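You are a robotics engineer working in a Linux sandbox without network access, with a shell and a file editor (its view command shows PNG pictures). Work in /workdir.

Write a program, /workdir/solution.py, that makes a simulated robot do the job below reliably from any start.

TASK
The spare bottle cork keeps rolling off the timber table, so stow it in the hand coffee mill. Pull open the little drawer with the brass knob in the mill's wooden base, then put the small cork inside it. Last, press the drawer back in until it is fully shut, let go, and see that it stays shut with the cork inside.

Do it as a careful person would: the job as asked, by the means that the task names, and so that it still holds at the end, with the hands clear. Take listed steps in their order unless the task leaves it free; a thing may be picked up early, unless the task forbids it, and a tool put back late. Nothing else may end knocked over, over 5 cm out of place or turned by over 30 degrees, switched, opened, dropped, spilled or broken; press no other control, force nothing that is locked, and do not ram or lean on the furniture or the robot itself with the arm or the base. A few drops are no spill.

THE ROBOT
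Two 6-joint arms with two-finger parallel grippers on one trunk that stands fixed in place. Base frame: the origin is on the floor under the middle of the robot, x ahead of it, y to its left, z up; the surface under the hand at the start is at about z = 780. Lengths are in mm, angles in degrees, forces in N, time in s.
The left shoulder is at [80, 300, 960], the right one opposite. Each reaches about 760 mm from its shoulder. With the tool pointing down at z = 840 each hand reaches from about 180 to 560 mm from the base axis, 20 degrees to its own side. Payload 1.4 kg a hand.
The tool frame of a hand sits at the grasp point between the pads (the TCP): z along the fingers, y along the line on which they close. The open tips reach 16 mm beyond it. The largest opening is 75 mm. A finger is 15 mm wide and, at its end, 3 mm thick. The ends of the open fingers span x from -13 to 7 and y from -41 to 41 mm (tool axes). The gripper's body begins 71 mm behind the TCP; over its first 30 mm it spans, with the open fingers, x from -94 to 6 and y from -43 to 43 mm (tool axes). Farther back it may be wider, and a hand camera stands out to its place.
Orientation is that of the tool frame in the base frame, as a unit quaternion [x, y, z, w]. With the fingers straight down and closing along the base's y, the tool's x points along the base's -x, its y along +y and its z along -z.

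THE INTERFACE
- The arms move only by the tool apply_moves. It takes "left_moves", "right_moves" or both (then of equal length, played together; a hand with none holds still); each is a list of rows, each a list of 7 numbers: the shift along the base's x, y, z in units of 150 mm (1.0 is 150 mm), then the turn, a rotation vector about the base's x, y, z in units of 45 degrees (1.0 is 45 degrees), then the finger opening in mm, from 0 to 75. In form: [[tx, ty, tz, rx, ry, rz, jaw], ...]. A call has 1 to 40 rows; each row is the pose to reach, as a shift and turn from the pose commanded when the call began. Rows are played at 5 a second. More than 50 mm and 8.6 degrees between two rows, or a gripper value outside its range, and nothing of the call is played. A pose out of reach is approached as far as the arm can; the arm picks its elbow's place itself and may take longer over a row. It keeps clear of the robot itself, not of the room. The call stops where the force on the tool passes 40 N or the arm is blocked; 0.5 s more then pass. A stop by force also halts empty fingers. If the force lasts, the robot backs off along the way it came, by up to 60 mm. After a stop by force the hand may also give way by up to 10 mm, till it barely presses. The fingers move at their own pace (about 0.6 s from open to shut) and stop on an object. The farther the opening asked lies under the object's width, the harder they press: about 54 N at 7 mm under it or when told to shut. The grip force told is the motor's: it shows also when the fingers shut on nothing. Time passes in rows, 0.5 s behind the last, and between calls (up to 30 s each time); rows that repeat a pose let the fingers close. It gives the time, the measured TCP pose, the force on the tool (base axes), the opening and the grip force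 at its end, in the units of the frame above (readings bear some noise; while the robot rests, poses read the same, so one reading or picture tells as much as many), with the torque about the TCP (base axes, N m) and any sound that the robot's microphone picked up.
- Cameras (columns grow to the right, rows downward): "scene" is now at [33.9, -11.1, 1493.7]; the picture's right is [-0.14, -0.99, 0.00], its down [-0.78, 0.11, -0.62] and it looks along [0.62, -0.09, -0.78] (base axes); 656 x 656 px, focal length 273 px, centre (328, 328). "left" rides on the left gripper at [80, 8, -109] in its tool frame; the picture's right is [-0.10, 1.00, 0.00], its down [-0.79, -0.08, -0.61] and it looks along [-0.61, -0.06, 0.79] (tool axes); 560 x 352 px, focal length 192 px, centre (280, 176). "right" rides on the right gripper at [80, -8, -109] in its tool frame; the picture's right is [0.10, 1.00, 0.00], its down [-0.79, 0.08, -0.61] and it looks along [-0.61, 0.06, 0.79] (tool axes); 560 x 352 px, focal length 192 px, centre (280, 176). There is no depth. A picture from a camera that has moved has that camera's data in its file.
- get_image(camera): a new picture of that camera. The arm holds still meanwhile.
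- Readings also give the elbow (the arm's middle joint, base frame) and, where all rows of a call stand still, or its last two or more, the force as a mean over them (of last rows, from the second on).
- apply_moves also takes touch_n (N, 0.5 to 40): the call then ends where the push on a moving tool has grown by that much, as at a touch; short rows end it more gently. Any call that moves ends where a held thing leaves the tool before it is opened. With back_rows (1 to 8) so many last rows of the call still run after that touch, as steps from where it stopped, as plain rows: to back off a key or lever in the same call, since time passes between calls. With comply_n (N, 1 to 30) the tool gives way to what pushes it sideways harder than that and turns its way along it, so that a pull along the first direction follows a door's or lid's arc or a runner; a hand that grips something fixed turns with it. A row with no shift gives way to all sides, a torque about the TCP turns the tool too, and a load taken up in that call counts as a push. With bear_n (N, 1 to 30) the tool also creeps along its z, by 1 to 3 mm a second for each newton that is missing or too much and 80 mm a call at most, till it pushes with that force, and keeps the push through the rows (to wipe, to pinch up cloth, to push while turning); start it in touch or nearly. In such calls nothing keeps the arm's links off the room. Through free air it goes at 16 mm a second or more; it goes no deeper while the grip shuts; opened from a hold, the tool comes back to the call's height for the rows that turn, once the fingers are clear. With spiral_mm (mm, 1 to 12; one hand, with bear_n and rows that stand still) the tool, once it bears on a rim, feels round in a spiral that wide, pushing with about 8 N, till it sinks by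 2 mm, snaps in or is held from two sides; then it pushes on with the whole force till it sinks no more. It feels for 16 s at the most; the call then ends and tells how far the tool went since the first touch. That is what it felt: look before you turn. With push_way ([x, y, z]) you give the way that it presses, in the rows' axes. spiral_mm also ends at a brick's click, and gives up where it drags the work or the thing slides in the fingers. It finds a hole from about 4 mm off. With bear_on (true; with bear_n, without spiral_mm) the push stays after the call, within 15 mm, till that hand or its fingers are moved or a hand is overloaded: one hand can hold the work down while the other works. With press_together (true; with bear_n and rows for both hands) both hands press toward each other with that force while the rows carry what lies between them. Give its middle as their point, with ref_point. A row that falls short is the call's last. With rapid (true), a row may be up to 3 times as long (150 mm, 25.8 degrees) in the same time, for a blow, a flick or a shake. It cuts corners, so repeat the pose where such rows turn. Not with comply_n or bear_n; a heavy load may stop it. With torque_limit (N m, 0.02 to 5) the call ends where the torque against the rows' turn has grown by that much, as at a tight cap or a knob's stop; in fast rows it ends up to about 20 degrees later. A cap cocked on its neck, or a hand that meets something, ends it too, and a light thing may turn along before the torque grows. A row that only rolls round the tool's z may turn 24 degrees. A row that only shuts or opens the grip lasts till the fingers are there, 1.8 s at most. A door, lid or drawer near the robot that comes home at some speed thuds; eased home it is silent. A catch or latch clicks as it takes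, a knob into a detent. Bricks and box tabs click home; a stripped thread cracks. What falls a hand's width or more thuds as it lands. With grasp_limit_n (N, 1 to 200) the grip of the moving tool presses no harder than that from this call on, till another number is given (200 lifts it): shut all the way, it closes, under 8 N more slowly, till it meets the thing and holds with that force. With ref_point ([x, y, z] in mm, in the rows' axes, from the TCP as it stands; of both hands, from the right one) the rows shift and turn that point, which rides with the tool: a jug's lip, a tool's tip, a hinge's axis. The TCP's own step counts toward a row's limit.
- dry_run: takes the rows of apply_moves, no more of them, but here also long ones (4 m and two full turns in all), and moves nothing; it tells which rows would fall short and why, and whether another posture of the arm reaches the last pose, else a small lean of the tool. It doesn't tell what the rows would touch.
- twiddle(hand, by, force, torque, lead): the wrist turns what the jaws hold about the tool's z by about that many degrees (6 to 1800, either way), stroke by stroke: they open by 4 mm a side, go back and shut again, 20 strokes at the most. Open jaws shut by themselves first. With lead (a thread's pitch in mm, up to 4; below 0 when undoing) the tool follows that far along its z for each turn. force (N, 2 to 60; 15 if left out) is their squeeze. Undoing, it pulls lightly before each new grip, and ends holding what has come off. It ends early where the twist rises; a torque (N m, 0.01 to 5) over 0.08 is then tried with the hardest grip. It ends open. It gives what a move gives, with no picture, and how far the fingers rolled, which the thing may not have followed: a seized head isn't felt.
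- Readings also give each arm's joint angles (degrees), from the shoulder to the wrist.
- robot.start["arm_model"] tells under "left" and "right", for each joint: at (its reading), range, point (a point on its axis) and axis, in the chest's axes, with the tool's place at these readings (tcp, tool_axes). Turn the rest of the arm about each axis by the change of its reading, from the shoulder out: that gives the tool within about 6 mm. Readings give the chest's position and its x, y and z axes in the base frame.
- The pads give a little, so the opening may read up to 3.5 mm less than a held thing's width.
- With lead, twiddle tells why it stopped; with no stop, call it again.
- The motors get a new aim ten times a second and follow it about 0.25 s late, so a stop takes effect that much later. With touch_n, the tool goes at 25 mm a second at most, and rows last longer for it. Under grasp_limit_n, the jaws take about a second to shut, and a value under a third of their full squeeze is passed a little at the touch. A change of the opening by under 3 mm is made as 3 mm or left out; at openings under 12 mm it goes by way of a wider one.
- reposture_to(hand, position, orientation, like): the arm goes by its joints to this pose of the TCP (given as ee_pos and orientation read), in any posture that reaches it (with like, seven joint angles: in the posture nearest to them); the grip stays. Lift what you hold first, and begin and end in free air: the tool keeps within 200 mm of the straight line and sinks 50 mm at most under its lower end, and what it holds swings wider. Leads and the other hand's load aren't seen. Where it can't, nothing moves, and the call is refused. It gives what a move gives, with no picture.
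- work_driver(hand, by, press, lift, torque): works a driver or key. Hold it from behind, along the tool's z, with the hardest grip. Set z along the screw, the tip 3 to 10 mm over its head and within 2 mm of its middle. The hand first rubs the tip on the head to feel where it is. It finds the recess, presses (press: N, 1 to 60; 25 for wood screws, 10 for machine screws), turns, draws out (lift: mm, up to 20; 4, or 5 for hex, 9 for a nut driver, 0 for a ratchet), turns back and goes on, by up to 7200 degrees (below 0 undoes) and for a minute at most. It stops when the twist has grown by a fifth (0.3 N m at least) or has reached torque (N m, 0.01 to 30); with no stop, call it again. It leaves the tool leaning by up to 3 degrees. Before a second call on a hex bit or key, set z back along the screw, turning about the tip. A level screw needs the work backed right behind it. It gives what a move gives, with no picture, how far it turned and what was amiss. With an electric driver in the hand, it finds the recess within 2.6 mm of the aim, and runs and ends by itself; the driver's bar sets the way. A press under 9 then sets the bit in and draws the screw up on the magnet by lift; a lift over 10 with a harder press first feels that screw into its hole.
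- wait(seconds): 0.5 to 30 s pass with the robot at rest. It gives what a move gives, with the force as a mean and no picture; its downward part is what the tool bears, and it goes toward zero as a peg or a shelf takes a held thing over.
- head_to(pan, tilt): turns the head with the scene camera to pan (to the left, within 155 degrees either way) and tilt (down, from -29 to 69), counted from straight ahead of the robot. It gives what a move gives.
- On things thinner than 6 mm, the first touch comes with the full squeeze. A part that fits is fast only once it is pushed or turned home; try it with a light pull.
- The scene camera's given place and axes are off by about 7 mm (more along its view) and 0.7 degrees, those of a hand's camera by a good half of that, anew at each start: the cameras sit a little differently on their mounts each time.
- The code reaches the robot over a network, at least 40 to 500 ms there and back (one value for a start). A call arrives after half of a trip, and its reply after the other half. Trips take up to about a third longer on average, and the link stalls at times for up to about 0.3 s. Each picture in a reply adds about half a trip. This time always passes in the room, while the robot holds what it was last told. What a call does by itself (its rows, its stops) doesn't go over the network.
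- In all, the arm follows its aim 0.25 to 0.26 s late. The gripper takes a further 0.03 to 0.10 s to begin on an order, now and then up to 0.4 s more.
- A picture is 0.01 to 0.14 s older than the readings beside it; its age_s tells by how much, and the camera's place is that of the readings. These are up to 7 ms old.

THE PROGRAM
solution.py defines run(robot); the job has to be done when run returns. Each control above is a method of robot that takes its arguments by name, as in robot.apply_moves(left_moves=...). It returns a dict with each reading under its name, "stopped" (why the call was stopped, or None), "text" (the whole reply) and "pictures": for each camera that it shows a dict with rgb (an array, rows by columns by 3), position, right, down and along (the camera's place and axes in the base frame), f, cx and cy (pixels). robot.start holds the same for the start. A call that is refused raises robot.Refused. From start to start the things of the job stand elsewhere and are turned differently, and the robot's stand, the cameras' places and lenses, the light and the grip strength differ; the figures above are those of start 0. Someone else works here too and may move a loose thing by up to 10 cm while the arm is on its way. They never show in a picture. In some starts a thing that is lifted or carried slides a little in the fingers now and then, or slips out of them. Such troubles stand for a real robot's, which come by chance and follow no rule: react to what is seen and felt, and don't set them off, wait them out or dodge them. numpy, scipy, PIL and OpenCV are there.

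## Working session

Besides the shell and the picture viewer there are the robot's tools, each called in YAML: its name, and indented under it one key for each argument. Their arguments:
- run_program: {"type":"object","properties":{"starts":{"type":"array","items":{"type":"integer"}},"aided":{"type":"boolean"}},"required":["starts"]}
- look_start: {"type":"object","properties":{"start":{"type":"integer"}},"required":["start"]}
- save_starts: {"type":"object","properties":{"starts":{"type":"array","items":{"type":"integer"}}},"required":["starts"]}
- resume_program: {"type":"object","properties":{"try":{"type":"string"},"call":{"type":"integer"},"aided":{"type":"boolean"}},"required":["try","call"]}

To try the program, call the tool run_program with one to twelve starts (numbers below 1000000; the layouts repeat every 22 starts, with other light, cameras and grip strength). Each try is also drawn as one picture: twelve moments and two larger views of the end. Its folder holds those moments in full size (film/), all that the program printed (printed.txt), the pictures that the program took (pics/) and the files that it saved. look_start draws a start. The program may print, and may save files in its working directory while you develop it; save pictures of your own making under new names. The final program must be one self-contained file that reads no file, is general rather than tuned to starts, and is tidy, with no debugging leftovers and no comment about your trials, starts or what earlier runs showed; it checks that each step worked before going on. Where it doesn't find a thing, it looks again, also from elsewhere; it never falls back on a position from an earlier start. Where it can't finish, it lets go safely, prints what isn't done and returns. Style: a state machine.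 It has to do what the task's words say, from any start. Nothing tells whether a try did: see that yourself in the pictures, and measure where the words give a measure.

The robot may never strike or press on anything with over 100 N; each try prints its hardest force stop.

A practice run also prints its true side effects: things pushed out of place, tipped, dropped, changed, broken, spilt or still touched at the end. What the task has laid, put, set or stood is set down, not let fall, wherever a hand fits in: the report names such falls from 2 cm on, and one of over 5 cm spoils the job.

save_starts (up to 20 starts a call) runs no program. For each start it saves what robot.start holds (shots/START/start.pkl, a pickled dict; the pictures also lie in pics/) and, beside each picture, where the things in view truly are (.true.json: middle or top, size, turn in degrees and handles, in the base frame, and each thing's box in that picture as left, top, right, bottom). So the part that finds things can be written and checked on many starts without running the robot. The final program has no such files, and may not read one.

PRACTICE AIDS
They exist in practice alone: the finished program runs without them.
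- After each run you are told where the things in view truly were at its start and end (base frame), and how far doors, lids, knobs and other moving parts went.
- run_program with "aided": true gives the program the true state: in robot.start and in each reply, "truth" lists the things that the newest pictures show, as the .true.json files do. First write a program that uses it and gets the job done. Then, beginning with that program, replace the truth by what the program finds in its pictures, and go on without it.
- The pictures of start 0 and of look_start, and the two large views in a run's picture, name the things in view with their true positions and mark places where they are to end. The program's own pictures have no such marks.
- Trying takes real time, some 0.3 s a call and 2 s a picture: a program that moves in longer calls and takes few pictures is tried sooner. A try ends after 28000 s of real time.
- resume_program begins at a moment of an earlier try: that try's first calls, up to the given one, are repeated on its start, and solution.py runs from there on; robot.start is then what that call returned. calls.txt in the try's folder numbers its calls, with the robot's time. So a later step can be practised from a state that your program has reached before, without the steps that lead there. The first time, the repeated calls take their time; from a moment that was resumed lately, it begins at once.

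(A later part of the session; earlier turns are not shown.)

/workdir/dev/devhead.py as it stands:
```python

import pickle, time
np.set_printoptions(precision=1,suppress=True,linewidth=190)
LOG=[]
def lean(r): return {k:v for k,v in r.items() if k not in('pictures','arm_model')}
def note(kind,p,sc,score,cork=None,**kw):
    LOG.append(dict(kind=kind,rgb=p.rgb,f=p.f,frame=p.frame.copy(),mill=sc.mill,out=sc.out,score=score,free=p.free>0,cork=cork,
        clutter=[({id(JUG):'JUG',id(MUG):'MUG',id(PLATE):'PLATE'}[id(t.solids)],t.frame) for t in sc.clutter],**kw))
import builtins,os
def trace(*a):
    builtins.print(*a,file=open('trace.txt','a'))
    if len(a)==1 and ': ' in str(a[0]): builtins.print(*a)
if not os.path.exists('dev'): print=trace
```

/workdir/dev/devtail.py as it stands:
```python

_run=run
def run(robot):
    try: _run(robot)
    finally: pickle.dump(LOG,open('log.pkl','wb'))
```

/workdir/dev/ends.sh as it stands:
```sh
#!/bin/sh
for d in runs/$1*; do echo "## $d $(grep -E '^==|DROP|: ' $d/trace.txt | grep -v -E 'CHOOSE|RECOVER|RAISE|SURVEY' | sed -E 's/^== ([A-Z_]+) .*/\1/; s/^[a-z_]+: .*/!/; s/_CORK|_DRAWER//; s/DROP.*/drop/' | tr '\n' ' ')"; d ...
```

run_program:
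  starts: [5,14,10,20]
  aided: true

```text
start 5: the program ran to its end; ended at 468 s after 204 calls; force stops 0; side effects: none; picture: runs/016_start5/film.png
truly, at the start (base frame, mm): coffee mill drawer middle [630.0, 220.0, 818.0], slid to 0.0 (shut 0.0, open 85.0); cork middle [513.0, 111.0, 795.0], turned -95.0 degrees; coffee mill drawer top [630.0, 242.0, 798.0], turned 0.0 degrees; juice jug middle [390.0, 228.0, 865.0], turned 90.0 degrees; enamel mug middle [454.0, -126.0, 820.0], turned -104.0 degrees; coffee mill grind screw middle [630.0, 197.0, 896.0], turned to -0.0 degrees (shut 0.0, open 120.0); enamel mug middle [339.0, 17.0, 820.0], turned -126.0 degrees; orange half middle [636.0, -58.0, 804.0], turned 0.0 degrees; coffee mill crank middle [709.0, 250.0, 957.0], turned to -0.0 degrees (shut 0.0, open 360.0); enamel plate middle [658.0, -20.0, 789.0], turned 0.0 degrees; orange half middle [636.0, 18.0, 804.0], turned 0.0 degrees; orange half middle [702.0, -20.0, 804.0], turned 0.0 degrees
truly, at the end (base frame, mm): coffee mill drawer middle [630.0, 220.0, 818.0], slid to 0.0 (shut 0.0, open 85.0); juice jug middle [390.0, 228.0, 865.0], turned 90.0 degrees
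truly, parts that move: coffee mill drawer slides from 0 (shut) to 85 (open) mm: 0 at the start, 0 to 85 on the way, 0 at the end; coffee mill grind screw turns from 0 (shut) to 120 (open) degrees: -0 at the start, -0 to -0 on the way, -0 at the end; coffee mill crank turns from 0 (shut) to 360 (open) degrees: -0 at the start, -0 to -0 on the way, -0 at the end; citrus press ram slides from 0 (shut) to 60 (open) mm: -0 at the start, -0 to -0 on the way, -0 at the end; citrus press lever turns from 0 (shut) to 100 (open) degrees: -0 at the start, -0 to -0 on the way, -0 at the end
stow_cork: the cork has left the fingers
stow_cork: the cork has left the fingers

start 14: the program ran to its end; ended at 344 s after 162 calls; force stops 0; side effects: none; picture: runs/016_start14/film.png
truly, at the start (base frame, mm): coffee mill drawer middle [630.0, 220.0, 818.0], slid to 0.0 (shut 0.0, open 85.0); cork middle [569.0, 127.0, 795.0], turned -50.0 degrees; coffee mill drawer top [630.0, 242.0, 798.0], turned 0.0 degrees; juice jug middle [390.0, 228.0, 865.0], turned 90.0 degrees; enamel mug middle [526.0, -169.0, 820.0], turned -104.0 degrees; enamel mug middle [411.0, -26.0, 820.0], turned -126.0 degrees; coffee mill grind screw middle [630.0, 197.0, 896.0], turned to -0.0 degrees (shut 0.0, open 120.0); coffee mill crank middle [709.0, 250.0, 957.0], turned to -0.0 degrees (shut 0.0, open 360.0); orange half middle [708.0, -101.0, 804.0], turned 0.0 degrees; enamel plate middle [730.0, -63.0, 789.0], turned 0.0 degrees; orange half middle [708.0, -25.0, 804.0], turned 0.0 degrees
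truly, at the end (base frame, mm): coffee mill drawer middle [630.0, 220.0, 818.0], slid to 0.0 (shut 0.0, open 85.0); juice jug middle [390.0, 228.0, 865.0], turned 90.0 degrees
truly, parts that move: coffee mill drawer slides from 0 (shut) to 85 (open) mm: 0 at the start, 0 to 85 on the way, 0 at the end; coffee mill grind screw turns from 0 (shut) to 120 (open) degrees: -0 at the start, -0 to -0 on the way, -0 at the end; coffee mill crank turns from 0 (shut) to 360 (open) degrees: -0 at the start, -0 to -0 on the way, -0 at the end; citrus press ram slides from 0 (shut) to 60 (open) mm: -0 at the start, -0 to -0 on the way, -0 at the end
stow_cork: the cork has left the fingers
stow_cork: the cork has left the fingers
pick_cork: the cork no longer shows where it was

start 10: the program ran to its end; ended at 646 s after 228 calls; force stops 0; side effects: spare cork was dropped, not set down; cork was let fall 8 cm into its place; picture: runs/016_start10/film.png
truly, at the start (base frame, mm): coffee mill drawer middle [270.0, -680.0, 818.0], slid to 0.0 (shut 0.0, open 85.0); cork middle [72.0, -578.0, 795.0], turned -125.0 degrees; juice jug middle [278.0, -440.0, 865.0], turned 0.0 degrees; coffee mill grind screw middle [247.0, -680.0, 896.0], turned to -0.0 degrees (shut 0.0, open 120.0)
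truly, at the end (base frame, mm): coffee mill drawer middle [187.0, -680.0, 818.0], slid to 82.7 (shut 0.0, open 85.0); coffee mill grind screw middle [247.0, -680.0, 896.0], turned to -0.0 degrees (shut 0.0, open 120.0); coffee mill crank middle [300.0, -759.0, 957.0], turned to -0.0 degrees (shut 0.0, open 360.0); juice jug middle [278.0, -440.0, 865.0], turned 0.0 degrees; citrus press ram middle [270.0, -970.0, 1006.0], slid to -0.0 (shut 0.0, open 60.0); enamel mug middle [-48.0, -461.0, 820.0], turned 144.0 degrees
truly, parts that move: coffee mill drawer slides from 0 (shut) to 85 (open) mm: 0 at the start, 0 to 82.7 on the way, 82.7 at the end; coffee mill grind screw turns from 0 (shut) to 120 (open) degrees: -0 at the start, -0 to -0 on the way, -0 at the end; coffee mill crank turns from 0 (shut) to 360 (open) degrees: -0 at the start, -0 to -0 on the way, -0 at the end; citrus press ram slides from 0 (shut) to 60 (open) mm: -0 at the start, -0 to -0 on the way, -0 at the end; citrus press lever turns from 0 (shut) to 100 (open) degrees: -0 at the start, -0 to -0 on the way, -0 at the end; power station power key slides from 0 (shut) to 4 (open) mm: -0 at the start, -0 to -0 on the way, -0 at the end
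stow_cork: the cork has left the fingers
sight_cork: the cork does not show where it was thought to be
sight_cork: the cork does not show where it was thought to be
sight_cork: the cork does not show where it was thought to be
sight_cork: the cork does not show where it was thought to be
sight_cork: the cork does not show where it was thought to be
sight_cork: the cork does not show where it was thought to be
sight_cork: the cork does not show where it was thought to be
sight_cork: the cork does not show where it was thought to be
sight_cork: the cork does not show where it was thought to be
sight_cork: the cork does not show where it was thought to be
sight_cork: the cork does not show where it was thought to be
sight_cork: the cork does not show where it was thought to be
sight_cork: the cork does not show where it was thought to be
sight_cork: the cork does not show where it was thought to be
sight_cork: the cork does not show where it was thought to be
sight_cork: the cork does not show where it was thought to be
sight_cork: no hand has room to take the cork
sight_cork: the cork does not show where it was thought to be
Not done: the cork is not in the drawer.
Not done: the drawer is not seen to be shut.

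start 20: the program ran to its end; ended at 560 s after 262 calls; force stops 0; side effects: none; picture: runs/016_start20/film.png
truly, at the start (base frame, mm): coffee mill drawer middle [630.0, 220.0, 818.0], slid to 0.0 (shut 0.0, open 85.0); cork middle [553.0, 79.0, 795.0], turned 169.0 degrees; coffee mill drawer top [630.0, 242.0, 798.0], turned 0.0 degrees; juice jug middle [390.0, 228.0, 865.0], turned 90.0 degrees; enamel mug middle [526.0, -188.0, 820.0], turned -104.0 degrees; enamel mug middle [411.0, -45.0, 820.0], turned -126.0 degrees; coffee mill grind screw middle [630.0, 197.0, 896.0], turned to -0.0 degrees (shut 0.0, open 120.0); orange half middle [708.0, -120.0, 804.0], turned 0.0 degrees; coffee mill crank middle [709.0, 250.0, 957.0], turned to -0.0 degrees (shut 0.0, open 360.0); enamel plate middle [730.0, -82.0, 789.0], turned 0.0 degrees; orange half middle [708.0, -44.0, 804.0], turned 0.0 degrees; orange half middle [774.0, -82.0, 804.0], turned 0.0 degrees
truly, at the end (base frame, mm): coffee mill drawer middle [630.0, 220.0, 818.0], slid to 0.0 (shut 0.0, open 85.0); juice jug middle [390.0, 228.0, 865.0], turned 90.0 degrees
truly, parts that move: coffee mill drawer slides from 0 (shut) to 85 (open) mm: 0 at the start, 0 to 85 on the way, 0 at the end; coffee mill grind screw turns from 0 (shut) to 120 (open) degrees: -0 at the start, -0 to -0 on the way, -0 at the end; coffee mill crank turns from 0 (shut) to 360 (open) degrees: -0 at the start, -0 to -0 on the way, -0 at the end; citrus press ram slides from 0 (shut) to 60 (open) mm: -0 at the start, -0 to -0 on the way, -0 at the end; citrus press lever turns from 0 (shut) to 100 (open) degrees: -0 at the start, -0 to -0 on the way, -0 at the end
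stow_cork: the cork has left the fingers
stow_cork: the cork has left the fingers
pick_cork: the fingers missed the cork
pick_cork: the fingers missed the cork
pick_cork: the cork is not placed as it seemed
```

```bash
cd /workdir && dev/ends.sh 016
```

```text
## runs/016_start10 SIGHT OPEN CHECK_OPEN SIGHT PICK STOW drop ! LOOK_IN SEEK SIGHT ! SEEK SIGHT ! SEEK SIGHT ! SEEK SIGHT ! SEEK SIGHT ! SEEK SIGHT ! SEEK SIGHT ! SEEK SIGHT ! SEEK SIGHT ! SEEK SIGHT ! SEEK SIGHT ! SEEK SIGHT ! SEEK SIGHT ! SEEK SIGHT ! SEEK SIGHT ! SEEK SIGHT ! SEEK SIGHT ! SEEK SIGHT ! SEEK GIVE_UP RETIRE Not done: the cork is not in the drawer. Not done: the drawer is not seen to be shut. 
## runs/016_start14 SIGHT PICK SET_DOWN SIGHT OPEN CHECK_OPEN SIGHT PICK STOW drop ! LOOK_IN SEEK SIGHT PICK STOW drop ! LOOK_IN SEEK SIGHT PICK ! SIGHT PICK STOW LOOK_IN SHUT CHECK_SHUT RETIRE 
## runs/016_start20 SIGHT PICK SET_DOWN SIGHT OPEN CHECK_OPEN SIGHT PICK STOW drop ! LOOK_IN SEEK SIGHT PICK STOW drop ! LOOK_IN SEEK SIGHT PICK ! SIGHT SHUT SIGHT PICK ! SIGHT PICK SET_DOWN SIGHT OPEN CHECK_OPEN SIGHT PICK ! SIGHT PICK STOW LOOK_IN SHUT CHECK_SHUT RETIRE 
## runs/016_start5 SIGHT OPEN CHECK_OPEN SIGHT PICK STOW drop ! LOOK_IN SEEK SIGHT SHUT SIGHT PICK SET_DOWN SIGHT OPEN CHECK_OPEN SIGHT PICK STOW drop ! LOOK_IN SEEK SIGHT PICK STOW LOOK_IN SHUT CHECK_SHUT RETIRE 
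```

```bash
cd /workdir && ls && wc -l src/*.py && cat build.sh && ls runs | tail -20
```

```text
build.sh
dev
pics
runs
shots
solution.py
src
start0
  176 src/a_kin.py
   84 src/b_geo.py
   92 src/c_models.py
  121 src/d_vis.py
  100 src/e_hand.py
  145 src/f_find.py
  147 src/f_gcork.py
  210 src/g_arm.py
  162 src/h_plan.py
  424 src/i_job.py
 1661 total
#!/bin/sh
cd /workdir
if [ "$1" = final ]; then cat src/[a-i]_*.py | grep -v '#DEV' > solution.py
else cat src/a_kin.py dev/devhead.py src/[b-i]_*.py $2 dev/devtail.py > solution.py; fi
python -c "import solution"
014_start15
014_start16
014_start18
014_start19
014_start21
014_start22
014_start32
014_start45
014_start7
014_start8
015_start10
015_start14
015_start18
015_start21
015_start5
015_start9
016_start10
016_start14
016_start20
016_start5
```

```bash
cd /workdir && cat src/i_job.py
```

```text
class State(Enum):
    RAISE_ARMS = auto()
    SURVEY = auto()
    CHOOSE = auto()
    SEEK_CORK = auto()
    SIGHT_CORK = auto()
    OPEN_DRAWER = auto()
    CHECK_OPEN = auto()
    PICK_CORK = auto()
    SET_CORK_DOWN = auto()
    STOW_CORK = auto()
    LOOK_IN_DRAWER = auto()
    SHUT_DRAWER = auto()
    CHECK_SHUT = auto()
    RECOVER = auto()
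    GIVE_UP = auto()
    RETIRE = auto()
    END = auto()


class Job:
    """The state machine: each state is the method of its name, which returns the next state."""

    PARK = [10.0, 75.0, 70.0, 90.0, 0.0]
    VISITS = 12

    def __init__(self, robot):
        self.link, self.scene, self.rng = Link(robot), Scene(), np.random.default_rng(0)
        self.arms = [Arm(self.link, side) for side in ("left", "right")]
        self.plan = {arm: Planner(arm, self.scene) for arm in self.arms}
        self.pans = cycle(robot.start["head pan, tilt"][0] + np.array([0, -45, 45, -95, 95]))
        self.worker = self.knob_grasp = self.bare_table = self.over_tray = self.empty_tray = None
        self.taker = self.cork_grasp = self.sighting = self.failed = None
        self.clues = []
        self.may_be_stowed = self.stowed = self.shut = False
        self.visits = Counter()

    def run(self):
        state = State.RAISE_ARMS
        while state is not State.END:
            self.visits[state] += 1
            if state not in (State.CHOOSE, State.RECOVER) and self.visits[state] > self.VISITS:
                state = State.GIVE_UP
            print('==', state.name, self.link.readings['time_s'], round(time.process_time()))  #DEV
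            try:
                state = getattr(self, state.name.lower())()
            except (Setback, self.link.robot.Refused) as trouble:
                print(f"{state.name.lower()}: {trouble}")
                self.failed = state
                state = {State.GIVE_UP: State.RETIRE, State.RETIRE: State.END}.get(state, State.RECOVER)
        if not self.stowed:
            print("Not done: the cork is not in the drawer.")
        if not self.shut and (self.stowed or self.scene.out > SHUT):
            print("Not done: the drawer is not seen to be shut.")

    # Looking with the head

    def park(self, arm, turret=45.0):
        goal = np.array([-turret, *self.PARK])
        if np.abs(goal - arm.joints).max() > 4:
            arm.follow(self.plan[arm].route(goal, 40.0))

    def overview(self, pan):
        """A head picture, pieced together from several where a parked arm hides part of the table."""
        self.link.call("head_to", pan=float(np.clip(pan, -150, 150)), tilt=55.0)
        places = grid(np.arange(-800, 930, 8), np.arange(-1160, 1160, 8), [TABLE_Z])
        places = places[(self.reach(places) < 860) & (Thing(STAND).distance(places) > 0) & (places @ turn(pan * UP)[:, 0] > 0)]
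        eye = turn(pan * UP) @ [30, 0, 1490]
        wanted = places[np.linalg.norm(places - turn(pan * UP) @ [580, 0, TABLE_Z], axis=1) < 360][::7]
        data = seen = None
        for _ in range(3):
            hidden = np.zeros(len(wanted), bool)
            for arm in self.arms:
                covers = {turret: ~arm.clear_of(unit(wanted - eye), eye, [-turret, *self.PARK])
                          for turret in (45, 20, 0, -30, 70, 100)}
                turret = min(covers, key=lambda turret: covers[turret].sum() + 0.5 * abs(turret - 45))
                hidden |= covers[turret]
                self.park(arm, turret)
            fresh = self.link.picture("scene")
            picture = Picture(fresh)
            rays = picture.rays(np.indices(picture.free.shape)[::-1].transpose(1, 2, 0))
            clear = np.all([arm.clear_of(rays, picture.eye, arm.joints) for arm in self.arms], axis=0)
            if data is None:
                data, seen = dict(fresh), clear
            data["rgb"], seen = np.where((clear & ~seen)[..., None], fresh["rgb"], data["rgb"]), seen | clear
            wanted = wanted[hidden]
            if len(wanted) < 30:
                break
        picture = Picture(data)
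        picture.free = seen.astype(np.float32)
        cover(picture.free, picture, Thing(STAND), 0)
        return Overview(picture, places)

    def note_crockery(self, overview):
        """Notes what stands on the table, and the bare places between those things."""
        scene = self.scene
        fresh = overview.crockery([scene.whole_mill(), Thing(CONTROLS, scene.mill)])
        scene.clutter = fresh + [thing for thing in scene.clutter
                                 if all(other.distance(apply(thing.frame, 10 * UP)) > 0 for other in fresh)]
        things = scene.things(cork=False)
        feet = np.vstack([apply(thing.frame, ring(40, 0)) for thing in things[1:]])
        feet = feet[np.linalg.norm(feet - scene.front, axis=1) < 370]
        hull, places = cv2.convexHull(feet[:, :2].astype(np.float32)), overview.frames[::7, :3, 3]
        places = places[[cv2.pointPolygonTest(hull, (x, y), False) > 0 for x, y, _ in places.tolist()]]
        self.bare_table = places[np.min([thing.distance(places) for thing in things], axis=0) > 15]
        print('clutter', [(len(t.solids), t.solids[0].length, t.frame[:2, 3].round().tolist(), round(turn_of(t.frame[:3, :3])[2])) for t in scene.clutter])  #DEV

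    def guess_cork(self, picture):
        """The cork's likeliest pose by a head picture and the clues; any bare place is worth a last look."""
        scene = self.scene
        frames, scores = FarSearch(picture, scene.things(cork=False), scene.front).find(520)
        frames = np.vstack([frames, pose(np.eye(3), self.bare_table + 15 * UP)])
        places, scores = frames[:, :3, 3], np.append(scores, np.full(len(self.bare_table), 0.2))
        scores -= np.linalg.norm(places - scene.front, axis=1) / 4000
        for place, weight in self.clues:
            scores += weight * np.exp(-(((places - place)[:, :2] / 70) ** 2).sum(1))
        scores[(self.reach(places) > 680) | (Thing(STAND).distance(places) < 75)] = 0
        print('cork candidates', [(round(float(scores[i]), 2), frames[i, :2, 3].round().tolist(), round(frames[i, 2, 2])) for i in np.argsort(-scores)[:3]])  #DEV
        note('scene', picture, self.scene, 0, frames[scores.argmax()])  #DEV
        return frames[scores.argmax()] if scores.max() > 0.05 else None

    def reach(self, places):
        """How far each place lies from the nearer shoulder, seen from above."""
        return np.min([np.linalg.norm((places - arm.model.base)[:, :2], axis=1) for arm in self.arms], axis=0)

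    # Looking with a hand

    def mill_view(self, arm):
        """Takes the hand to where it sees the mill from its own side, and measures the drawer from there."""
        scene = self.scene
        front = apply(scene.mill, [70, 0, 200])
        way = (arm.model.base - front) * [1, 1, 0]
        near = arm.camera_at(front + max(170, np.linalg.norm(way) - 430) * unit(way))
        marks = [[0, 0, 240], *grid([-60, 60], [-60, 60], [8, 89]), *grid([70 + scene.out, 96 + scene.out], [-50, 50], [48])]
        for margin in (30, 45, 60) if arm.model.knows_room else (50, 60, 75):
            self.plan[arm].travel(self.plan[arm].vantage(near, 90, apply(scene.mill, marks), margin), margin)
            if self.gauge(arm):
                return
        raise Setback(f"the {arm.side} hand's camera does not make out the mill")

    def gauge(self, arm):
        """Finds the hand's true place by the mill and how far the drawer is out; gives the picture if both show."""
        picture = arm.look()
        score = register(picture, Thing(MILL, self.scene.mill), (7, 2) if arm.model.knows_room else (10, 3.2), self.rng)
        note('mill', picture, self.scene, score)  #DEV
        out, shown = measure_drawer(picture, self.scene.mill)
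        print('drawer out', out, shown, score)  #DEV
        if min(score, shown) < 0.25 or score + shown < 0.7:
            return None
        self.scene.out = out
        self.locate(arm, picture, (2, 0.6))
        return picture

    def locate(self, arm, picture, doubt=(4, 1.0)):
        score = register(picture, self.scene.whole_mill(), doubt, self.rng)
        seen = picture.frame @ np.linalg.inv(arm.mount)
        print('fix', round(score, 2), step_between(arm.tool, seen))  #DEV
        note('fix', picture, self.scene, score)  #DEV
        if score < 0.33:
            raise Setback(f"the mill is not where the {arm.side} hand expects it")
        arm.model.learn(arm.joints, seen, self.scene.mill[:3, 3])

    def tray_plan(self):
        """The tones inside the open drawer as a plan, always seen from the same posture."""
        self.make_room_for(self.worker, KNOB_JAW)
        self.worker.follow(self.plan[self.worker].route(self.over_tray, 25))
        picture = self.gauge(self.worker)
        if picture is None:
            raise Setback("the hand's camera does not make out the open drawer")
        return sample(picture.tones, picture.project(apply(self.scene.mill, TRAY)))

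    def spot_cork(self, radius):
        """Looks for the cork with the taker's camera and tells whether it shows; till a setback it is taken to stand."""
        scene, picture = self.scene, self.taker.look()
        search = CloseSearch(picture, scene.things(cork=False), scene.cork[:3, 3])
        frames = search.candidates(radius, self.rng)
        odds = search.odds(frames) + 1 - 2.5 * ramp(np.linalg.norm((frames - scene.cork)[:, :3, 3], axis=1), 30, 70)
        if self.failed is None:
            odds -= 4 * (frames[:, 2, 2] < 0.5)
        if self.sighting is not None:
            odds += backing(frames, *self.sighting)
        print('cork seen', odds.max().round(1), (frames[odds.argmax()] - scene.cork)[:3, 3].round(), frames[odds.argmax(), :3, 2], scene.cork[:3, 3])  #DEV
        note('cork', picture, scene, odds.max(), frames[odds.argmax()], near=scene.cork[:3, 3], radius=radius, truth=self.link.truth)  #DEV
        if odds.max() > 0:
            scene.cork, self.sighting = frames[odds.argmax()], (frames, odds)
        return odds.max() > 0

    def choose_taker(self):
        """Chooses the arm that is to take the cork, the worker if it can, and tells the merit of its grasp."""
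        offers = {self.worker: self.plan[self.worker].cork_grasp(self.scene.out)}
        if offers[self.worker][0] < 0:
            offers.update({arm: self.plan[arm].cork_grasp(self.scene.out) for arm in self.arms if arm not in offers})
        self.taker = max(offers, key=lambda arm: offers[arm][0] + 8 * (arm is self.taker))
        merit, self.cork_grasp = offers[self.taker]
        return merit

    def make_room_for(self, arm, jaw):
        for other in self.arms:
            if other is not arm:
                self.park(other)
        arm.jaw = jaw

    def drawer_clearance(self, places):
        """How far places lie from all that the drawer and the hand on its knob sweep."""
        outs, hand = np.linspace(0, TRAVEL, 6), hand_balls(KNOB_JAW)
        tools = shifted(self.knob_grasp, np.outer(outs, self.scene.axis))
        balls = np.linalg.norm(places[:, None, None] - placed(tools, hand[:, :3]), axis=-1) - hand[:, 3]
        drawers = [Thing(drawer_solids(out), self.scene.mill).distance(places) for out in outs]
        return np.minimum(balls.min((1, 2)), np.min(drawers, axis=0))

    def work_drawer(self, goal, firmness):
        """Takes the knob, slides the drawer to the goal, lets go and measures where it is."""
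        arm, scene = self.worker, self.scene
        grasp = shifted(self.knob_grasp, scene.out * scene.axis)
        self.plan[arm].travel(backed(grasp, 40), 22)
        arm.line(backed(grasp, 32))
        self.locate(arm, arm.look())
        arm.way_out = backed(grasp, 40)
        arm.line(grasp, 8, exact=True)
        if not 19 < arm.grip(0, grasp_limit_n=200) < 28:
            raise Setback("the fingers missed the knob")
        way = scene.axis * np.sign(goal - scene.out)
        gone = arm.slide(way, abs(goal - scene.out), firmness)
        scene.out = np.clip(scene.out + gone * way @ scene.axis, 0, TRAVEL)
        arm.withdraw(KNOB_JAW)

    # States

    def raise_arms(self):
        for arm in self.arms:
            arm.rise(1050)
            arm.follow([np.array([arm.joints[0], *self.PARK])])
        return State.SURVEY

    def survey(self):
        pan = next(self.pans)
        overview = self.overview(pan)
        mill = overview.mill()
        if mill is None:
            return State.SURVEY
        x, y, _ = apply(mill, FRONT)
        front = np.degrees(np.arctan2(y, x))
        if abs(front - pan) > 15:
            overview = self.overview(front)
            mill = overview.mill()
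            if mill is None:
                return State.SURVEY
        self.scene.mill, self.pans = mill, cycle(front + np.array([0, -25, 25]))
        print('mill', mill[:3, 3], turn_of(mill[:3, :3]))  #DEV
        self.note_crockery(overview)
        self.scene.cork = self.guess_cork(overview.picture)
        grasps = {arm: self.plan[arm].knob_grasp() for arm in self.arms}
        self.worker = max(grasps, key=lambda arm: grasps[arm][0] - 0.1 * np.linalg.norm(apply(mill, KNOB) - arm.model.base))
        merit, self.knob_grasp = grasps[self.worker]
        if merit < -3:
            print("No hand has room to work the drawer.")
            return State.GIVE_UP
        return State.CHOOSE

    def choose(self):
        scene = self.scene
        if scene.mill is None:
            return State.RAISE_ARMS
        if self.stowed:
            return State.SHUT_DRAWER
        if any(arm.held is not None for arm in self.arms):
            return State.STOW_CORK if self.worker.held is not None and scene.out >= OPEN else State.SET_CORK_DOWN
        if scene.out >= OPEN and self.empty_tray is None:
            return State.CHECK_OPEN
        if self.may_be_stowed:
            return State.LOOK_IN_DRAWER
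        return State.SEEK_CORK if scene.cork is None else State.SIGHT_CORK

    def seek_cork(self):
        overview = self.overview(next(self.pans))
        self.note_crockery(overview)
        self.scene.cork = self.guess_cork(overview.picture)
        return State.CHOOSE

    def sight_cork(self):
        self.choose_taker()
        scene, arm, plan = self.scene, self.taker, self.plan[self.taker]
        self.make_room_for(arm, CORK_JAW)
        if not arm.model.knows_room:
            self.mill_view(arm)
        marks = scene.cork[:3, 3] + np.vstack([0 * UP, ring(30, 0)])
        plan.travel(plan.vantage(backed(self.cork_grasp, 75), 25, marks, 35))
        self.sighting = None
        if not self.spot_cork(130):
            raise Setback("the cork does not show where it was thought to be")
        merit = self.choose_taker()
        if scene.out < OPEN and self.drawer_clearance(scene.cork[None, :3, 3] + 8 * UP)[0] > 25:
            if self.plan[self.taker].cork_grasp(TRAVEL)[0] > min(3, merit - 6):
                return State.OPEN_DRAWER
        if merit < 0 and scene.out > 10 and self.plan[self.taker].cork_grasp(0)[0] > merit + 15:
            return State.SHUT_DRAWER
        if merit < -30:
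            raise Setback("no hand has room to take the cork")
        return State.PICK_CORK if self.taker is arm else State.SIGHT_CORK

    def open_drawer(self):
        self.make_room_for(self.worker, KNOB_JAW)
        self.mill_view(self.worker)
        self.knob_grasp, self.empty_tray = self.plan[self.worker].knob_grasp()[1], None
        if self.scene.out < OPEN:
            self.work_drawer(TRAVEL, 15)
        return State.CHOOSE

    def check_open(self):
        arm, mill = self.worker, self.scene.mill
        arm.jaw = KNOB_JAW
        marks = apply(mill, [[100, 0, 35], *grid([60, 100, 150], [-50, 0, 50], [60]), *grid([0], [-70, 70], [8, 150])])
        tool = self.plan[arm].vantage(arm.camera_at(apply(mill, [120, 0, 280])), 90, marks, 30)
        self.over_tray = arm.model.inverse(tool)[0]
        self.empty_tray = self.tray_plan()
        return State.CHOOSE

    def pick_cork(self):
        scene, arm, grasp = self.scene, self.taker, self.cork_grasp
        self.plan[arm].travel(backed(grasp, 45), 22)
        arm.way_out = backed(grasp, 60)
        for back in (30, 0):
            arm.line(backed(grasp, back))
            expected = scene.cork
            if not self.spot_cork(50) and back:
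                raise Setback("the cork no longer shows where it was")
            shift = (scene.cork - expected)[:3, 3]
            if np.linalg.norm(shift) > 14 + back / 3 or abs(scene.cork[:3, 2] @ expected[:3, 2]) < 0.8:
                raise Setback("the cork is not placed as it seemed")
            grasp = shifted(grasp, shift)
        arm.line(grasp, 8, exact=True)
        if not 13 < arm.grip(0, grasp_limit_n=25) < 35:
            raise Setback("the fingers missed the cork")
        arm.hold(scene.cork)
        scene.cork, self.clues = None, []
        arm.line(shifted(arm.tool, 35 * UP))
        return State.CHOOSE

    def set_cork_down(self):
        arm = next(arm for arm in self.arms if arm.held is not None)
        places = self.bare_table
        places = places[np.min([thing.distance(places) for thing in self.scene.things()], axis=0) > 50]
        places = np.vstack([places[self.drawer_clearance(places + 23 * UP) > 45], apply(self.scene.mill, [[250, 0, 0]])])
        merit, tool = self.plan[arm].set_down(self.plan[self.worker], places)
        if merit < 0:
            raise Setback("there is no free place for the cork")
        self.put_down(arm, tool)
        return State.CHOOSE

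    def put_down(self, arm, tool):
        self.plan[arm].travel(shifted(tool, 30 * UP), 22)
        arm.way_out = backed(tool, 60)
        arm.line(shifted(tool, 6 * UP), 8, exact=True)
        arm.line(shifted(tool, -3 * UP), 3)
        self.scene.cork = tool @ arm.held
        arm.withdraw(CORK_JAW)

    def stow_cork(self):
        arm, plan = self.worker, self.plan[self.worker]
        merit, (inside, above) = plan.stowing()
        if merit < -6:
            raise Setback("the hand has no room in the drawer")
        self.may_be_stowed = True
        plan.travel(above, 25)
        self.locate(arm, arm.look())
        arm.way_out = above
        for share in (0.25, 1.0):
            arm.line(shifted(above, share * (inside - above)[:3, 3]), 8, exact=True)
        arm.withdraw(arm.gap + LET_GO)
        return State.LOOK_IN_DRAWER

    def look_in_drawer(self):
        change = novelty(self.tray_plan(), self.empty_tray)
        print('tray change', change)  #DEV
        self.stowed, self.may_be_stowed = change > 0.07, False
        return State.CHOOSE

    def shut_drawer(self):
        self.make_room_for(self.worker, KNOB_JAW)
        self.work_drawer(-8, 30 if self.scene.out > 20 else min(25 * self.visits[State.SHUT_DRAWER], 100))
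        self.mill_view(self.worker)
        return State.CHECK_SHUT if self.stowed and self.scene.out < SHUT else State.CHOOSE

    def check_shut(self):
        self.link.call("wait", seconds=2.0)
        self.mill_view(self.worker)
        self.shut = self.scene.out < SHUT
        return State.RETIRE if self.shut else State.SHUT_DRAWER

    def recover(self):
        scene = self.scene
        if self.failed in (State.SIGHT_CORK, State.PICK_CORK) and scene.cork is not None:
            self.clues.append((scene.cork[:3, 3], -0.2 if self.failed is State.SIGHT_CORK else -0.05))
            if self.failed is State.SIGHT_CORK or self.visits[State.PICK_CORK] % 3 == 0:
                scene.cork = None
        for arm in self.arms:
            if arm.held is not None and arm.grip(0) < 10:
                self.clues.append((arm.tool[:3, 3], 0.2))
                arm.withdraw(20)
            elif arm.held is not None:
                arm.back_out()
            elif arm.way_out is not None:
                arm.withdraw(max(arm.gap + LET_GO, 36) if arm.jaw == 0 else arm.jaw)
        return State.CHOOSE

    def give_up(self):
        for arm in self.arms:
            if arm.held is not None:
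                arm.back_out()
                self.put_down(arm, arm.taken)
            elif arm.way_out is not None:
                arm.withdraw(KNOB_JAW)
        return State.RETIRE

    def retire(self):
        for arm in self.arms:
            self.park(arm)
        return State.END


def run(robot):
    Job(robot).run()
```

```bash
cd /workdir && cat src/a_kin.py src/b_geo.py src/c_models.py
```

```text
"""Stows the cork in the drawer of the hand coffee mill. Lengths are in mm, angles in degrees."""
from collections import Counter
from enum import Enum, auto
from itertools import cycle

import cv2
import numpy as np
from scipy.optimize import least_squares
from scipy.spatial.transform import Rotation

TABLE_Z = 780.0
UP = np.array([0.0, 0.0, 1.0])


class Setback(Exception):
    """A step did not work as planned."""


def unit(v):
    v = np.asarray(v, float)
    return v / np.maximum(np.linalg.norm(v, axis=-1, keepdims=True), 1e-9)


def pose(rotation, position):
    rotation, position = np.asarray(rotation, float), np.asarray(position, float)
    out = np.zeros(np.broadcast_shapes(rotation.shape[:-2], position.shape[:-1]) + (4, 4))
    out[..., :3, :3], out[..., :3, 3], out[..., 3, 3] = rotation, position, 1.0
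    return out


def turn(vector_deg):
    return Rotation.from_rotvec(vector_deg, degrees=True).as_matrix()


def turn_of(rotation):
    return Rotation.from_matrix(rotation).as_rotvec(degrees=True)


def apply(frame, points):
    return np.asarray(points, float) @ frame[:3, :3].T + frame[:3, 3]


def shifted(frame, shift):
    return pose(frame[..., :3, :3], frame[..., :3, 3] + shift)


def backed(tools, distance):
    return shifted(tools, -distance * tools[..., :3, 2])


def turns(axis, angles):
    return turn(np.outer(angles, axis))


def moved(step, pivot):
    """The rigid motions (..., 6): a shift in mm, and a turn in degrees about the pivot."""
    step = np.asarray(step, float)
    rotation = turn(step[..., 3:])
    return pose(rotation, step[..., :3] + pivot - rotation @ pivot)


def nudged(frames, step):
    """Frames shifted, and turned about their own origins, by steps of shape (..., 6)."""
    return pose(turn(step[..., 3:]) @ frames[..., :3, :3], frames[..., :3, 3] + step[..., :3])


def step_between(first, second):
    rotation = second[..., :3, :3] @ np.swapaxes(first[..., :3, :3], -1, -2)
    return np.concatenate([second[..., :3, 3] - first[..., :3, 3], turn_of(rotation)], axis=-1)


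class Kinematics:
    """Closed-form kinematics of one arm: a turret, three pitch joints, a yaw and a roll."""

    UPPER, FORE, FORE_BEND, WRIST = 264.0, 252.2, 13.77, 74.0
    TCP = np.array([44.0, 0.0, 166.6])

    def __init__(self, side, start):
        model = start["arm_model"][side]
        self.sign = 1.0 if side == "left" else -1.0
        self.limits = np.delete(np.array(model["range"]), 2, axis=0)
        self.limits[2, 0] = self.FORE_BEND + 15.0
        self.base = np.array([*model["point"][0][:2], 0.0]) + start["chest position"]

    def forward(self, joints):
        """Tool poses and the chain shoulder, elbow, wrist, hand for joints of shape (n, 6)."""
        q = np.radians(np.atleast_2d(joints)).T[..., None]
        heading = -self.sign * q[0]
        out = np.cos(heading) * [1, 0, 0] + np.sin(heading) * [0, 1, 0]
        across = np.cross(UP, out)

        def way(angle):
            return np.sin(angle) * out + np.cos(angle) * UP

        shoulder = self.base + 20.0 * out
        elbow = shoulder + self.UPPER * way(q[1])
        wrist = elbow + self.FORE * way(q[1] + q[2] - np.radians(self.FORE_BEND))
        pitch = q[1] + q[2] + q[3]
        hand = wrist + self.WRIST * way(pitch)
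        yaw, roll = self.sign * (q[4] - np.pi / 2), -self.sign * q[5]
        z = np.cos(yaw) * way(pitch) + np.sin(yaw) * across
        x0 = way(pitch + np.pi / 2)
        x = np.cos(roll) * x0 + np.sin(roll) * np.cross(z, x0)
        axes = np.stack([x, np.cross(z, x), z], axis=-1)
        return pose(axes, hand + axes @ self.TCP), np.stack([shoulder, elbow, wrist, hand], axis=1)

    def inverse(self, tools):
        """Joints (n, 6) for tool poses; a pose out of reach gives a stretched elbow."""
        tools = tools.reshape(-1, 4, 4)
        x, z = tools[:, :3, 0], tools[:, :3, 2]
        hand = tools[:, :3, 3] - tools[:, :3, :3] @ self.TCP - self.base
        out = unit(hand * [1, 1, 0])
        pitch = np.arctan2((z * out).sum(1), z[:, 2]) % (2 * np.pi)
        yaw = np.arcsin(np.clip((z * np.cross(UP, out)).sum(1), -1, 1))
        x0 = np.cos(pitch)[:, None] * out - np.sin(pitch)[:, None] * UP
        roll = np.arctan2((x * np.cross(z, x0)).sum(1), (x * x0).sum(1))
        ahead = (hand * out).sum(1) - 20.0 - self.WRIST * np.sin(pitch)
        above = hand[:, 2] - self.WRIST * np.cos(pitch)
        fold = (ahead ** 2 + above ** 2 - self.UPPER ** 2 - self.FORE ** 2) / (2 * self.UPPER * self.FORE)
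        bend = np.arccos(np.clip(fold, -1, 1))
        lift = np.arctan2(ahead, above) - np.arctan2(self.FORE * np.sin(bend), self.UPPER + self.FORE * np.cos(bend))
        elbow = bend + np.radians(self.FORE_BEND)
        return np.degrees(np.stack([-self.sign * np.arctan2(out[:, 1], out[:, 0]), lift, elbow,
                                    pitch - lift - elbow, np.pi / 2 + self.sign * yaw, -self.sign * roll], axis=1))

    def spare(self, joints):
        """How many degrees the joints keep from their limits."""
        return np.minimum(joints - self.limits[:, 0], self.limits[:, 1] - joints).min(-1)


class TrueKinematics(Kinematics):
    """Where an arm really is in the surveyed room, learnt from sightings by its own camera."""

    REST = np.array([0.0, 27.0, 93.0, 60.0, 90.0, 0.0])
    SAG, NOISE = np.repeat([3.0, 0.6], 3), np.repeat([1.2, 0.5], 3)

    def __init__(self, side, start):
        super().__init__(side, start)
        self.offsets, self.room = np.zeros(6), np.eye(4)
        self.postures, self.sightings, self.weights = np.zeros((0, 6)), np.zeros((0, 4, 4)), np.zeros((0, 6))

    @property
    def knows_room(self):
        return len(self.postures) > 0

    def likeness(self, joints):
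        return np.exp(-0.5 * (((joints[:, None] - self.postures) / 30.0) ** 2).sum(-1))

    def forward(self, joints):
        joints = np.atleast_2d(joints)
        tools, chain = super().forward(joints + self.offsets)
        return nudged(self.room @ tools, self.likeness(joints) @ self.weights), apply(self.room, chain)

    def inverse(self, tools):
        sag = np.zeros((1, 6))
        for _ in range(2):
            joints = super().inverse(np.linalg.inv(self.room) @ nudged(tools, -sag)) - self.offsets
            sag = self.likeness(joints) @ self.weights
        return joints

    def learn(self, joints, seen, landmark):
        """Fits joint offsets, the survey's shift and turn about the landmark, and a smooth remainder."""
        self.postures, self.sightings = np.vstack([self.postures, joints]), np.vstack([self.sightings, [seen]])
        likeness = self.likeness(self.postures)
        scatter = np.kron(likeness, np.diag(self.SAG ** 2)) + np.kron(np.eye(len(likeness)), np.diag(self.NOISE ** 2))
        whiten, plain = np.linalg.inv(np.linalg.cholesky(scatter)), super().forward

        def misfit(values):
            self.offsets, self.room = values[:6], moved([*values[6:8], 0, 0, 0, values[8]], landmark)
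            return step_between(self.room @ plain(self.postures + self.offsets)[0], self.sightings).ravel()

        def cost(values):
            at_rest = step_between(*plain([self.REST, self.REST + values[:6]])[0])[:3]
            return np.concatenate([whiten @ misfit(values), values / ([3.0] * 6 + [12.0, 12.0, 1.5]), at_rest / 6.0])

        self.weights = np.linalg.solve(scatter, misfit(least_squares(cost, np.zeros(9)).x)).reshape(-1, 6) * self.SAG ** 2


class Block:
    """A box along the axes of its model."""

    def __init__(self, low, high):
        self.middle, self.half = np.add(high, low) / 2.0, np.subtract(high, low) / 2.0

    def distance(self, points):
        over = np.abs(points - self.middle) - self.half
        return np.linalg.norm(np.maximum(over, 0), axis=-1) + np.minimum(over.max(-1), 0)

    def outline(self, eye, spacing):
        for axis in range(3):
            count = max(int(2 * self.half[axis] / spacing), 1)
            along = np.outer((np.arange(count) + 0.5) / count * 2 - 1, np.eye(3)[axis])
            for corner in ([1, 1], [1, -1], [-1, 1], [-1, -1]):
                signs = np.insert(corner, axis, 0)
                if (signs * (eye - self.middle) > self.half).any():
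                    yield self.middle + (signs + along) * self.half, np.tile(np.eye(3)[axis], (count, 1))


class Cone:
    """A cylinder or blunt cone between two points."""

    def __init__(self, foot, head, foot_radius, head_radius=None):
        self.foot, self.axis = np.array(foot, float), unit(np.subtract(head, foot))
        self.length = np.linalg.norm(np.subtract(head, foot))
        self.radii = (foot_radius, foot_radius if head_radius is None else head_radius)
        self.flare = (self.radii[1] - self.radii[0]) / self.length

    def distance(self, points):
        height = (points - self.foot) @ self.axis
        spoke = np.linalg.norm(points - self.foot - height[..., None] * self.axis, axis=-1)
        side = spoke - self.radii[0] - self.flare * np.clip(height, 0, self.length)
        side = side / np.hypot(1, self.flare)
        end = np.maximum(-height, height - self.length)
        return np.hypot(np.maximum(side, 0), np.maximum(end, 0)) + np.minimum(np.maximum(side, end), 0)

    def outline(self, eye, spacing):
        height = (eye - self.foot) @ self.axis
        spoke = eye - self.foot - height * self.axis
        near, beside = unit(spoke), np.cross(self.axis, unit(spoke))
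        horizon = (self.radii[0] + self.flare * height) / max(np.linalg.norm(spoke), 1e-6)
        for radius, level, faced in zip(self.radii, (0, self.length), (height < 0, height > self.length)):
            angle = np.linspace(0, 2 * np.pi, max(int(2 * np.pi * radius / spacing), 20), endpoint=False)
            angle = angle[faced | (np.cos(angle) > horizon), None]
            yield (self.foot + level * self.axis + radius * (np.cos(angle) * near + np.sin(angle) * beside),
                   np.cos(angle) * beside - np.sin(angle) * near)
        count = max(int(self.length / spacing), 1)
        level = (np.arange(count)[:, None] + 0.5) / count * self.length
        for sign in (1, -1) if abs(horizon) < 1 else ():
            out = horizon * near + sign * np.sqrt(1 - horizon ** 2) * beside
            yield (self.foot + level * self.axis + (self.radii[0] + self.flare * level) * out,
                   np.tile(unit(self.axis + self.flare * out), (count, 1)))


class Thing:
    """Solids that stand together at one pose."""

    def __init__(self, solids, frame=np.eye(4)):
        self.solids, self.frame = solids, frame

    def distance(self, points):
        local = apply(np.linalg.inv(self.frame), points)
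        return np.min([solid.distance(local) for solid in self.solids], axis=0)

    def hides(self, points, eye):
        """Whether the thing stands between each point and the eye."""
        way, left = unit(eye - points), np.linalg.norm(eye - points, axis=-1)
        gone, hidden = np.full(len(points), 1.0), np.zeros(len(points), bool)
        for _ in range(24):
            free = self.distance(points + np.minimum(gone, left)[:, None] * way)
            hidden |= free < -0.3
            gone += np.maximum(free, 1.0 + 0.15 * gone)
        return hidden

    def outline(self, eye, spacing):
        """Points and tangents of the edges and contours that show from the eye."""
        local = apply(np.linalg.inv(self.frame), eye)
        points, tangents = map(np.vstack, zip(*(part for s in self.solids for part in s.outline(local, spacing))))
        points, tangents = apply(self.frame, points), tangents @ self.frame[:3, :3].T
        shown = ~self.hides(points, eye)
        return points[shown], tangents[shown]


KNOB, FRONT = np.array([91.0, 0.0, 48.0]), np.array([200.0, 0.0, 0.0])
FLOOR = 18.0
TRAVEL, OPEN, SHUT = 85.0, 76.0, 1.6
KNOB_PAD, CORK_PAD = np.array([-5.0, 0.0, 2.0]), np.array([-3.0, 0.0, 5.0])
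FINGER_TIPS = np.array([[-13.0, 0.0, 16.0], [7.0, 0.0, 16.0]])
KNOB_JAW, CORK_JAW, LET_GO = 50.0, 55.0, 9.0
TRAY = np.dstack(np.meshgrid(np.arange(62, 132, 1.5), np.arange(-40, 41, 1.5), FLOOR + 15))


def drawer_solids(out):
    solids = [Block([62.5 + out, -57, 12], [70 + out, 57, 85]),
              Cone([70 + out, 0, 48], [86 + out, 0, 48], 6), Cone([86 + out, 0, 48], [95.5 + out, 0, 48], 11.8)]
    if out > 5:
        solids += [Block([out - 42, y - 2, 14], [out + 57.5, y + 2, 63.5]) for y in (-44.5, 44.5)]
        solids.append(Block([out + 53.5, -45.5, 15], [out + 57.5, 45.5, 63.5]))
    return solids


MILL = [Block([-75, -84, 0], [76, 84, 8]), Block([-60, -60, 8], [60, 60, 89]),
        Cone([0, 0, 89], [0, 0, 165], 40.3), Cone([0, 0, 165], [0, 0, 223.5], 26, 56.5),
        Cone([42, 0, 116], [50, 0, 116], 16.3), Block([50, -4, 100], [69, 4, 132])]
CONTROLS = [Block([-14, 40, 116], [14, 120, 214]), Block([46, -9, 96], [74, 9, 137])]
JUG = [Cone([0, 0, 0], [0, 0, 170], 50), Block([50, -8, 30], [100, 8, 155])]
MUG = [Cone([0, 0, 0], [0, 0, 80], 39), Block([39, -6, 15], [75, 6, 70])]
JUG_HANDLE = [[60, 0, 148], [75, 0, 147], [90, 0, 135], [93, 0, 110], [93, 0, 85], [90, 0, 60]]
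MUG_HANDLE = [[55, 0, 66], [66, 0, 60], [70, 0, 48], [67, 0, 35]]
PLATE = [Cone([0, 0, 0], [0, 0, 19], 70, 100), Cone([0, 0, 19], [0, 0, 44], 80, 62)]
STAND = [Block([-80, -425, 700], [160, 425, 893])]
CORK = [Cone([0, 0, -15], [0, 0, 15], 10.8, 8.5)]
CORK_RADIUS, CORK_TAPER = np.mean(CORK[0].radii), -CORK[0].flare


def hand_balls(gap, tips=True, held=None):
    """Balls (x, y, z, radius) in the tool frame that fill the hand at a finger opening."""
    balls = [(80, 0, -109, 22), (88, 0, -120, 24)]
    balls += [(x, 0, -128, 10) for x in (0, 20, 40, 60)]
    balls += [(-44, 0, z, 34) for z in (-115, -140, -167)]
    balls += [(x, y, -86, 19) for x in (-77, -44, -11) for y in (-28, 0, 28)]
    for side in (1, -1):
        for z, radius, xs in ((13, 3, (-9, -3, 4)), (2, 4, (-14, -5, 3)), (-12, 5, (-24, -11, 1)),
                              (-28, 7, (-38, -20, -3)), (-45, 10, (-58, -32, -7)), (-64, 13, (-80, -45, -10))):
            balls += [(x, side * (gap / 2 + radius), z, radius) for x in xs if tips or z < -20]
    if held is not None:
        balls += [(*apply(held, [0, 0, z]), 13) for z in (-6, 6)]
    return np.array(balls, float)


def arm_balls(kinematics, joints, hand):
    """Centres (n, m, 3) and radii (m) of balls that fill the arm at each set of joints."""
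    tools, chain = kinematics.forward(joints)
    centres = [hand[:, :3] @ tools[:, :3, :3].transpose(0, 2, 1) + tools[:, None, :3, 3]]
    radii = [hand[:, 3]]
    for link, count, radius in ((0, 6, 45), (1, 7, 45), (2, 2, 42)):
        share = np.linspace(0, 1, count + 1)[1:, None]
        centres.append(chain[:, None, link] * (1 - share) + chain[:, None, link + 1] * share)
        radii.append(np.full(count, radius))
    return np.concatenate(centres, axis=1), np.concatenate(radii)


def room_left(things, shoulder, centres, radii):
    """The least gap of an arm's balls to the things and the table, and of its hand's to its own shoulder."""
    own = np.where(radii < 40, np.linalg.norm(centres - shoulder, axis=-1) - 50, np.inf)
    free = np.min([own, centres[..., 2] - TABLE_Z] + [thing.distance(centres) for thing in things], axis=0)
    return (free - radii).min(-1)


class Scene:
    """What is known of the room. The mill's x axis points the way its drawer opens."""

    def __init__(self):
        self.mill, self.out, self.cork, self.clutter = None, 0.0, None, []

    @property
    def axis(self):
        return self.mill[:3, 0]

    @property
    def front(self):
        return apply(self.mill, FRONT)

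    def whole_mill(self, out=None):
        return Thing(MILL + drawer_solids(self.out if out is None else out), self.mill)

    def things(self, out=None, cork=True):
        things = [Thing(STAND), *self.clutter]
        if self.mill is not None:
            things += [self.whole_mill(out), Thing(CONTROLS, self.mill)]
        if cork and self.cork is not None:
            things.append(Thing(CORK, self.cork))
        return things
```

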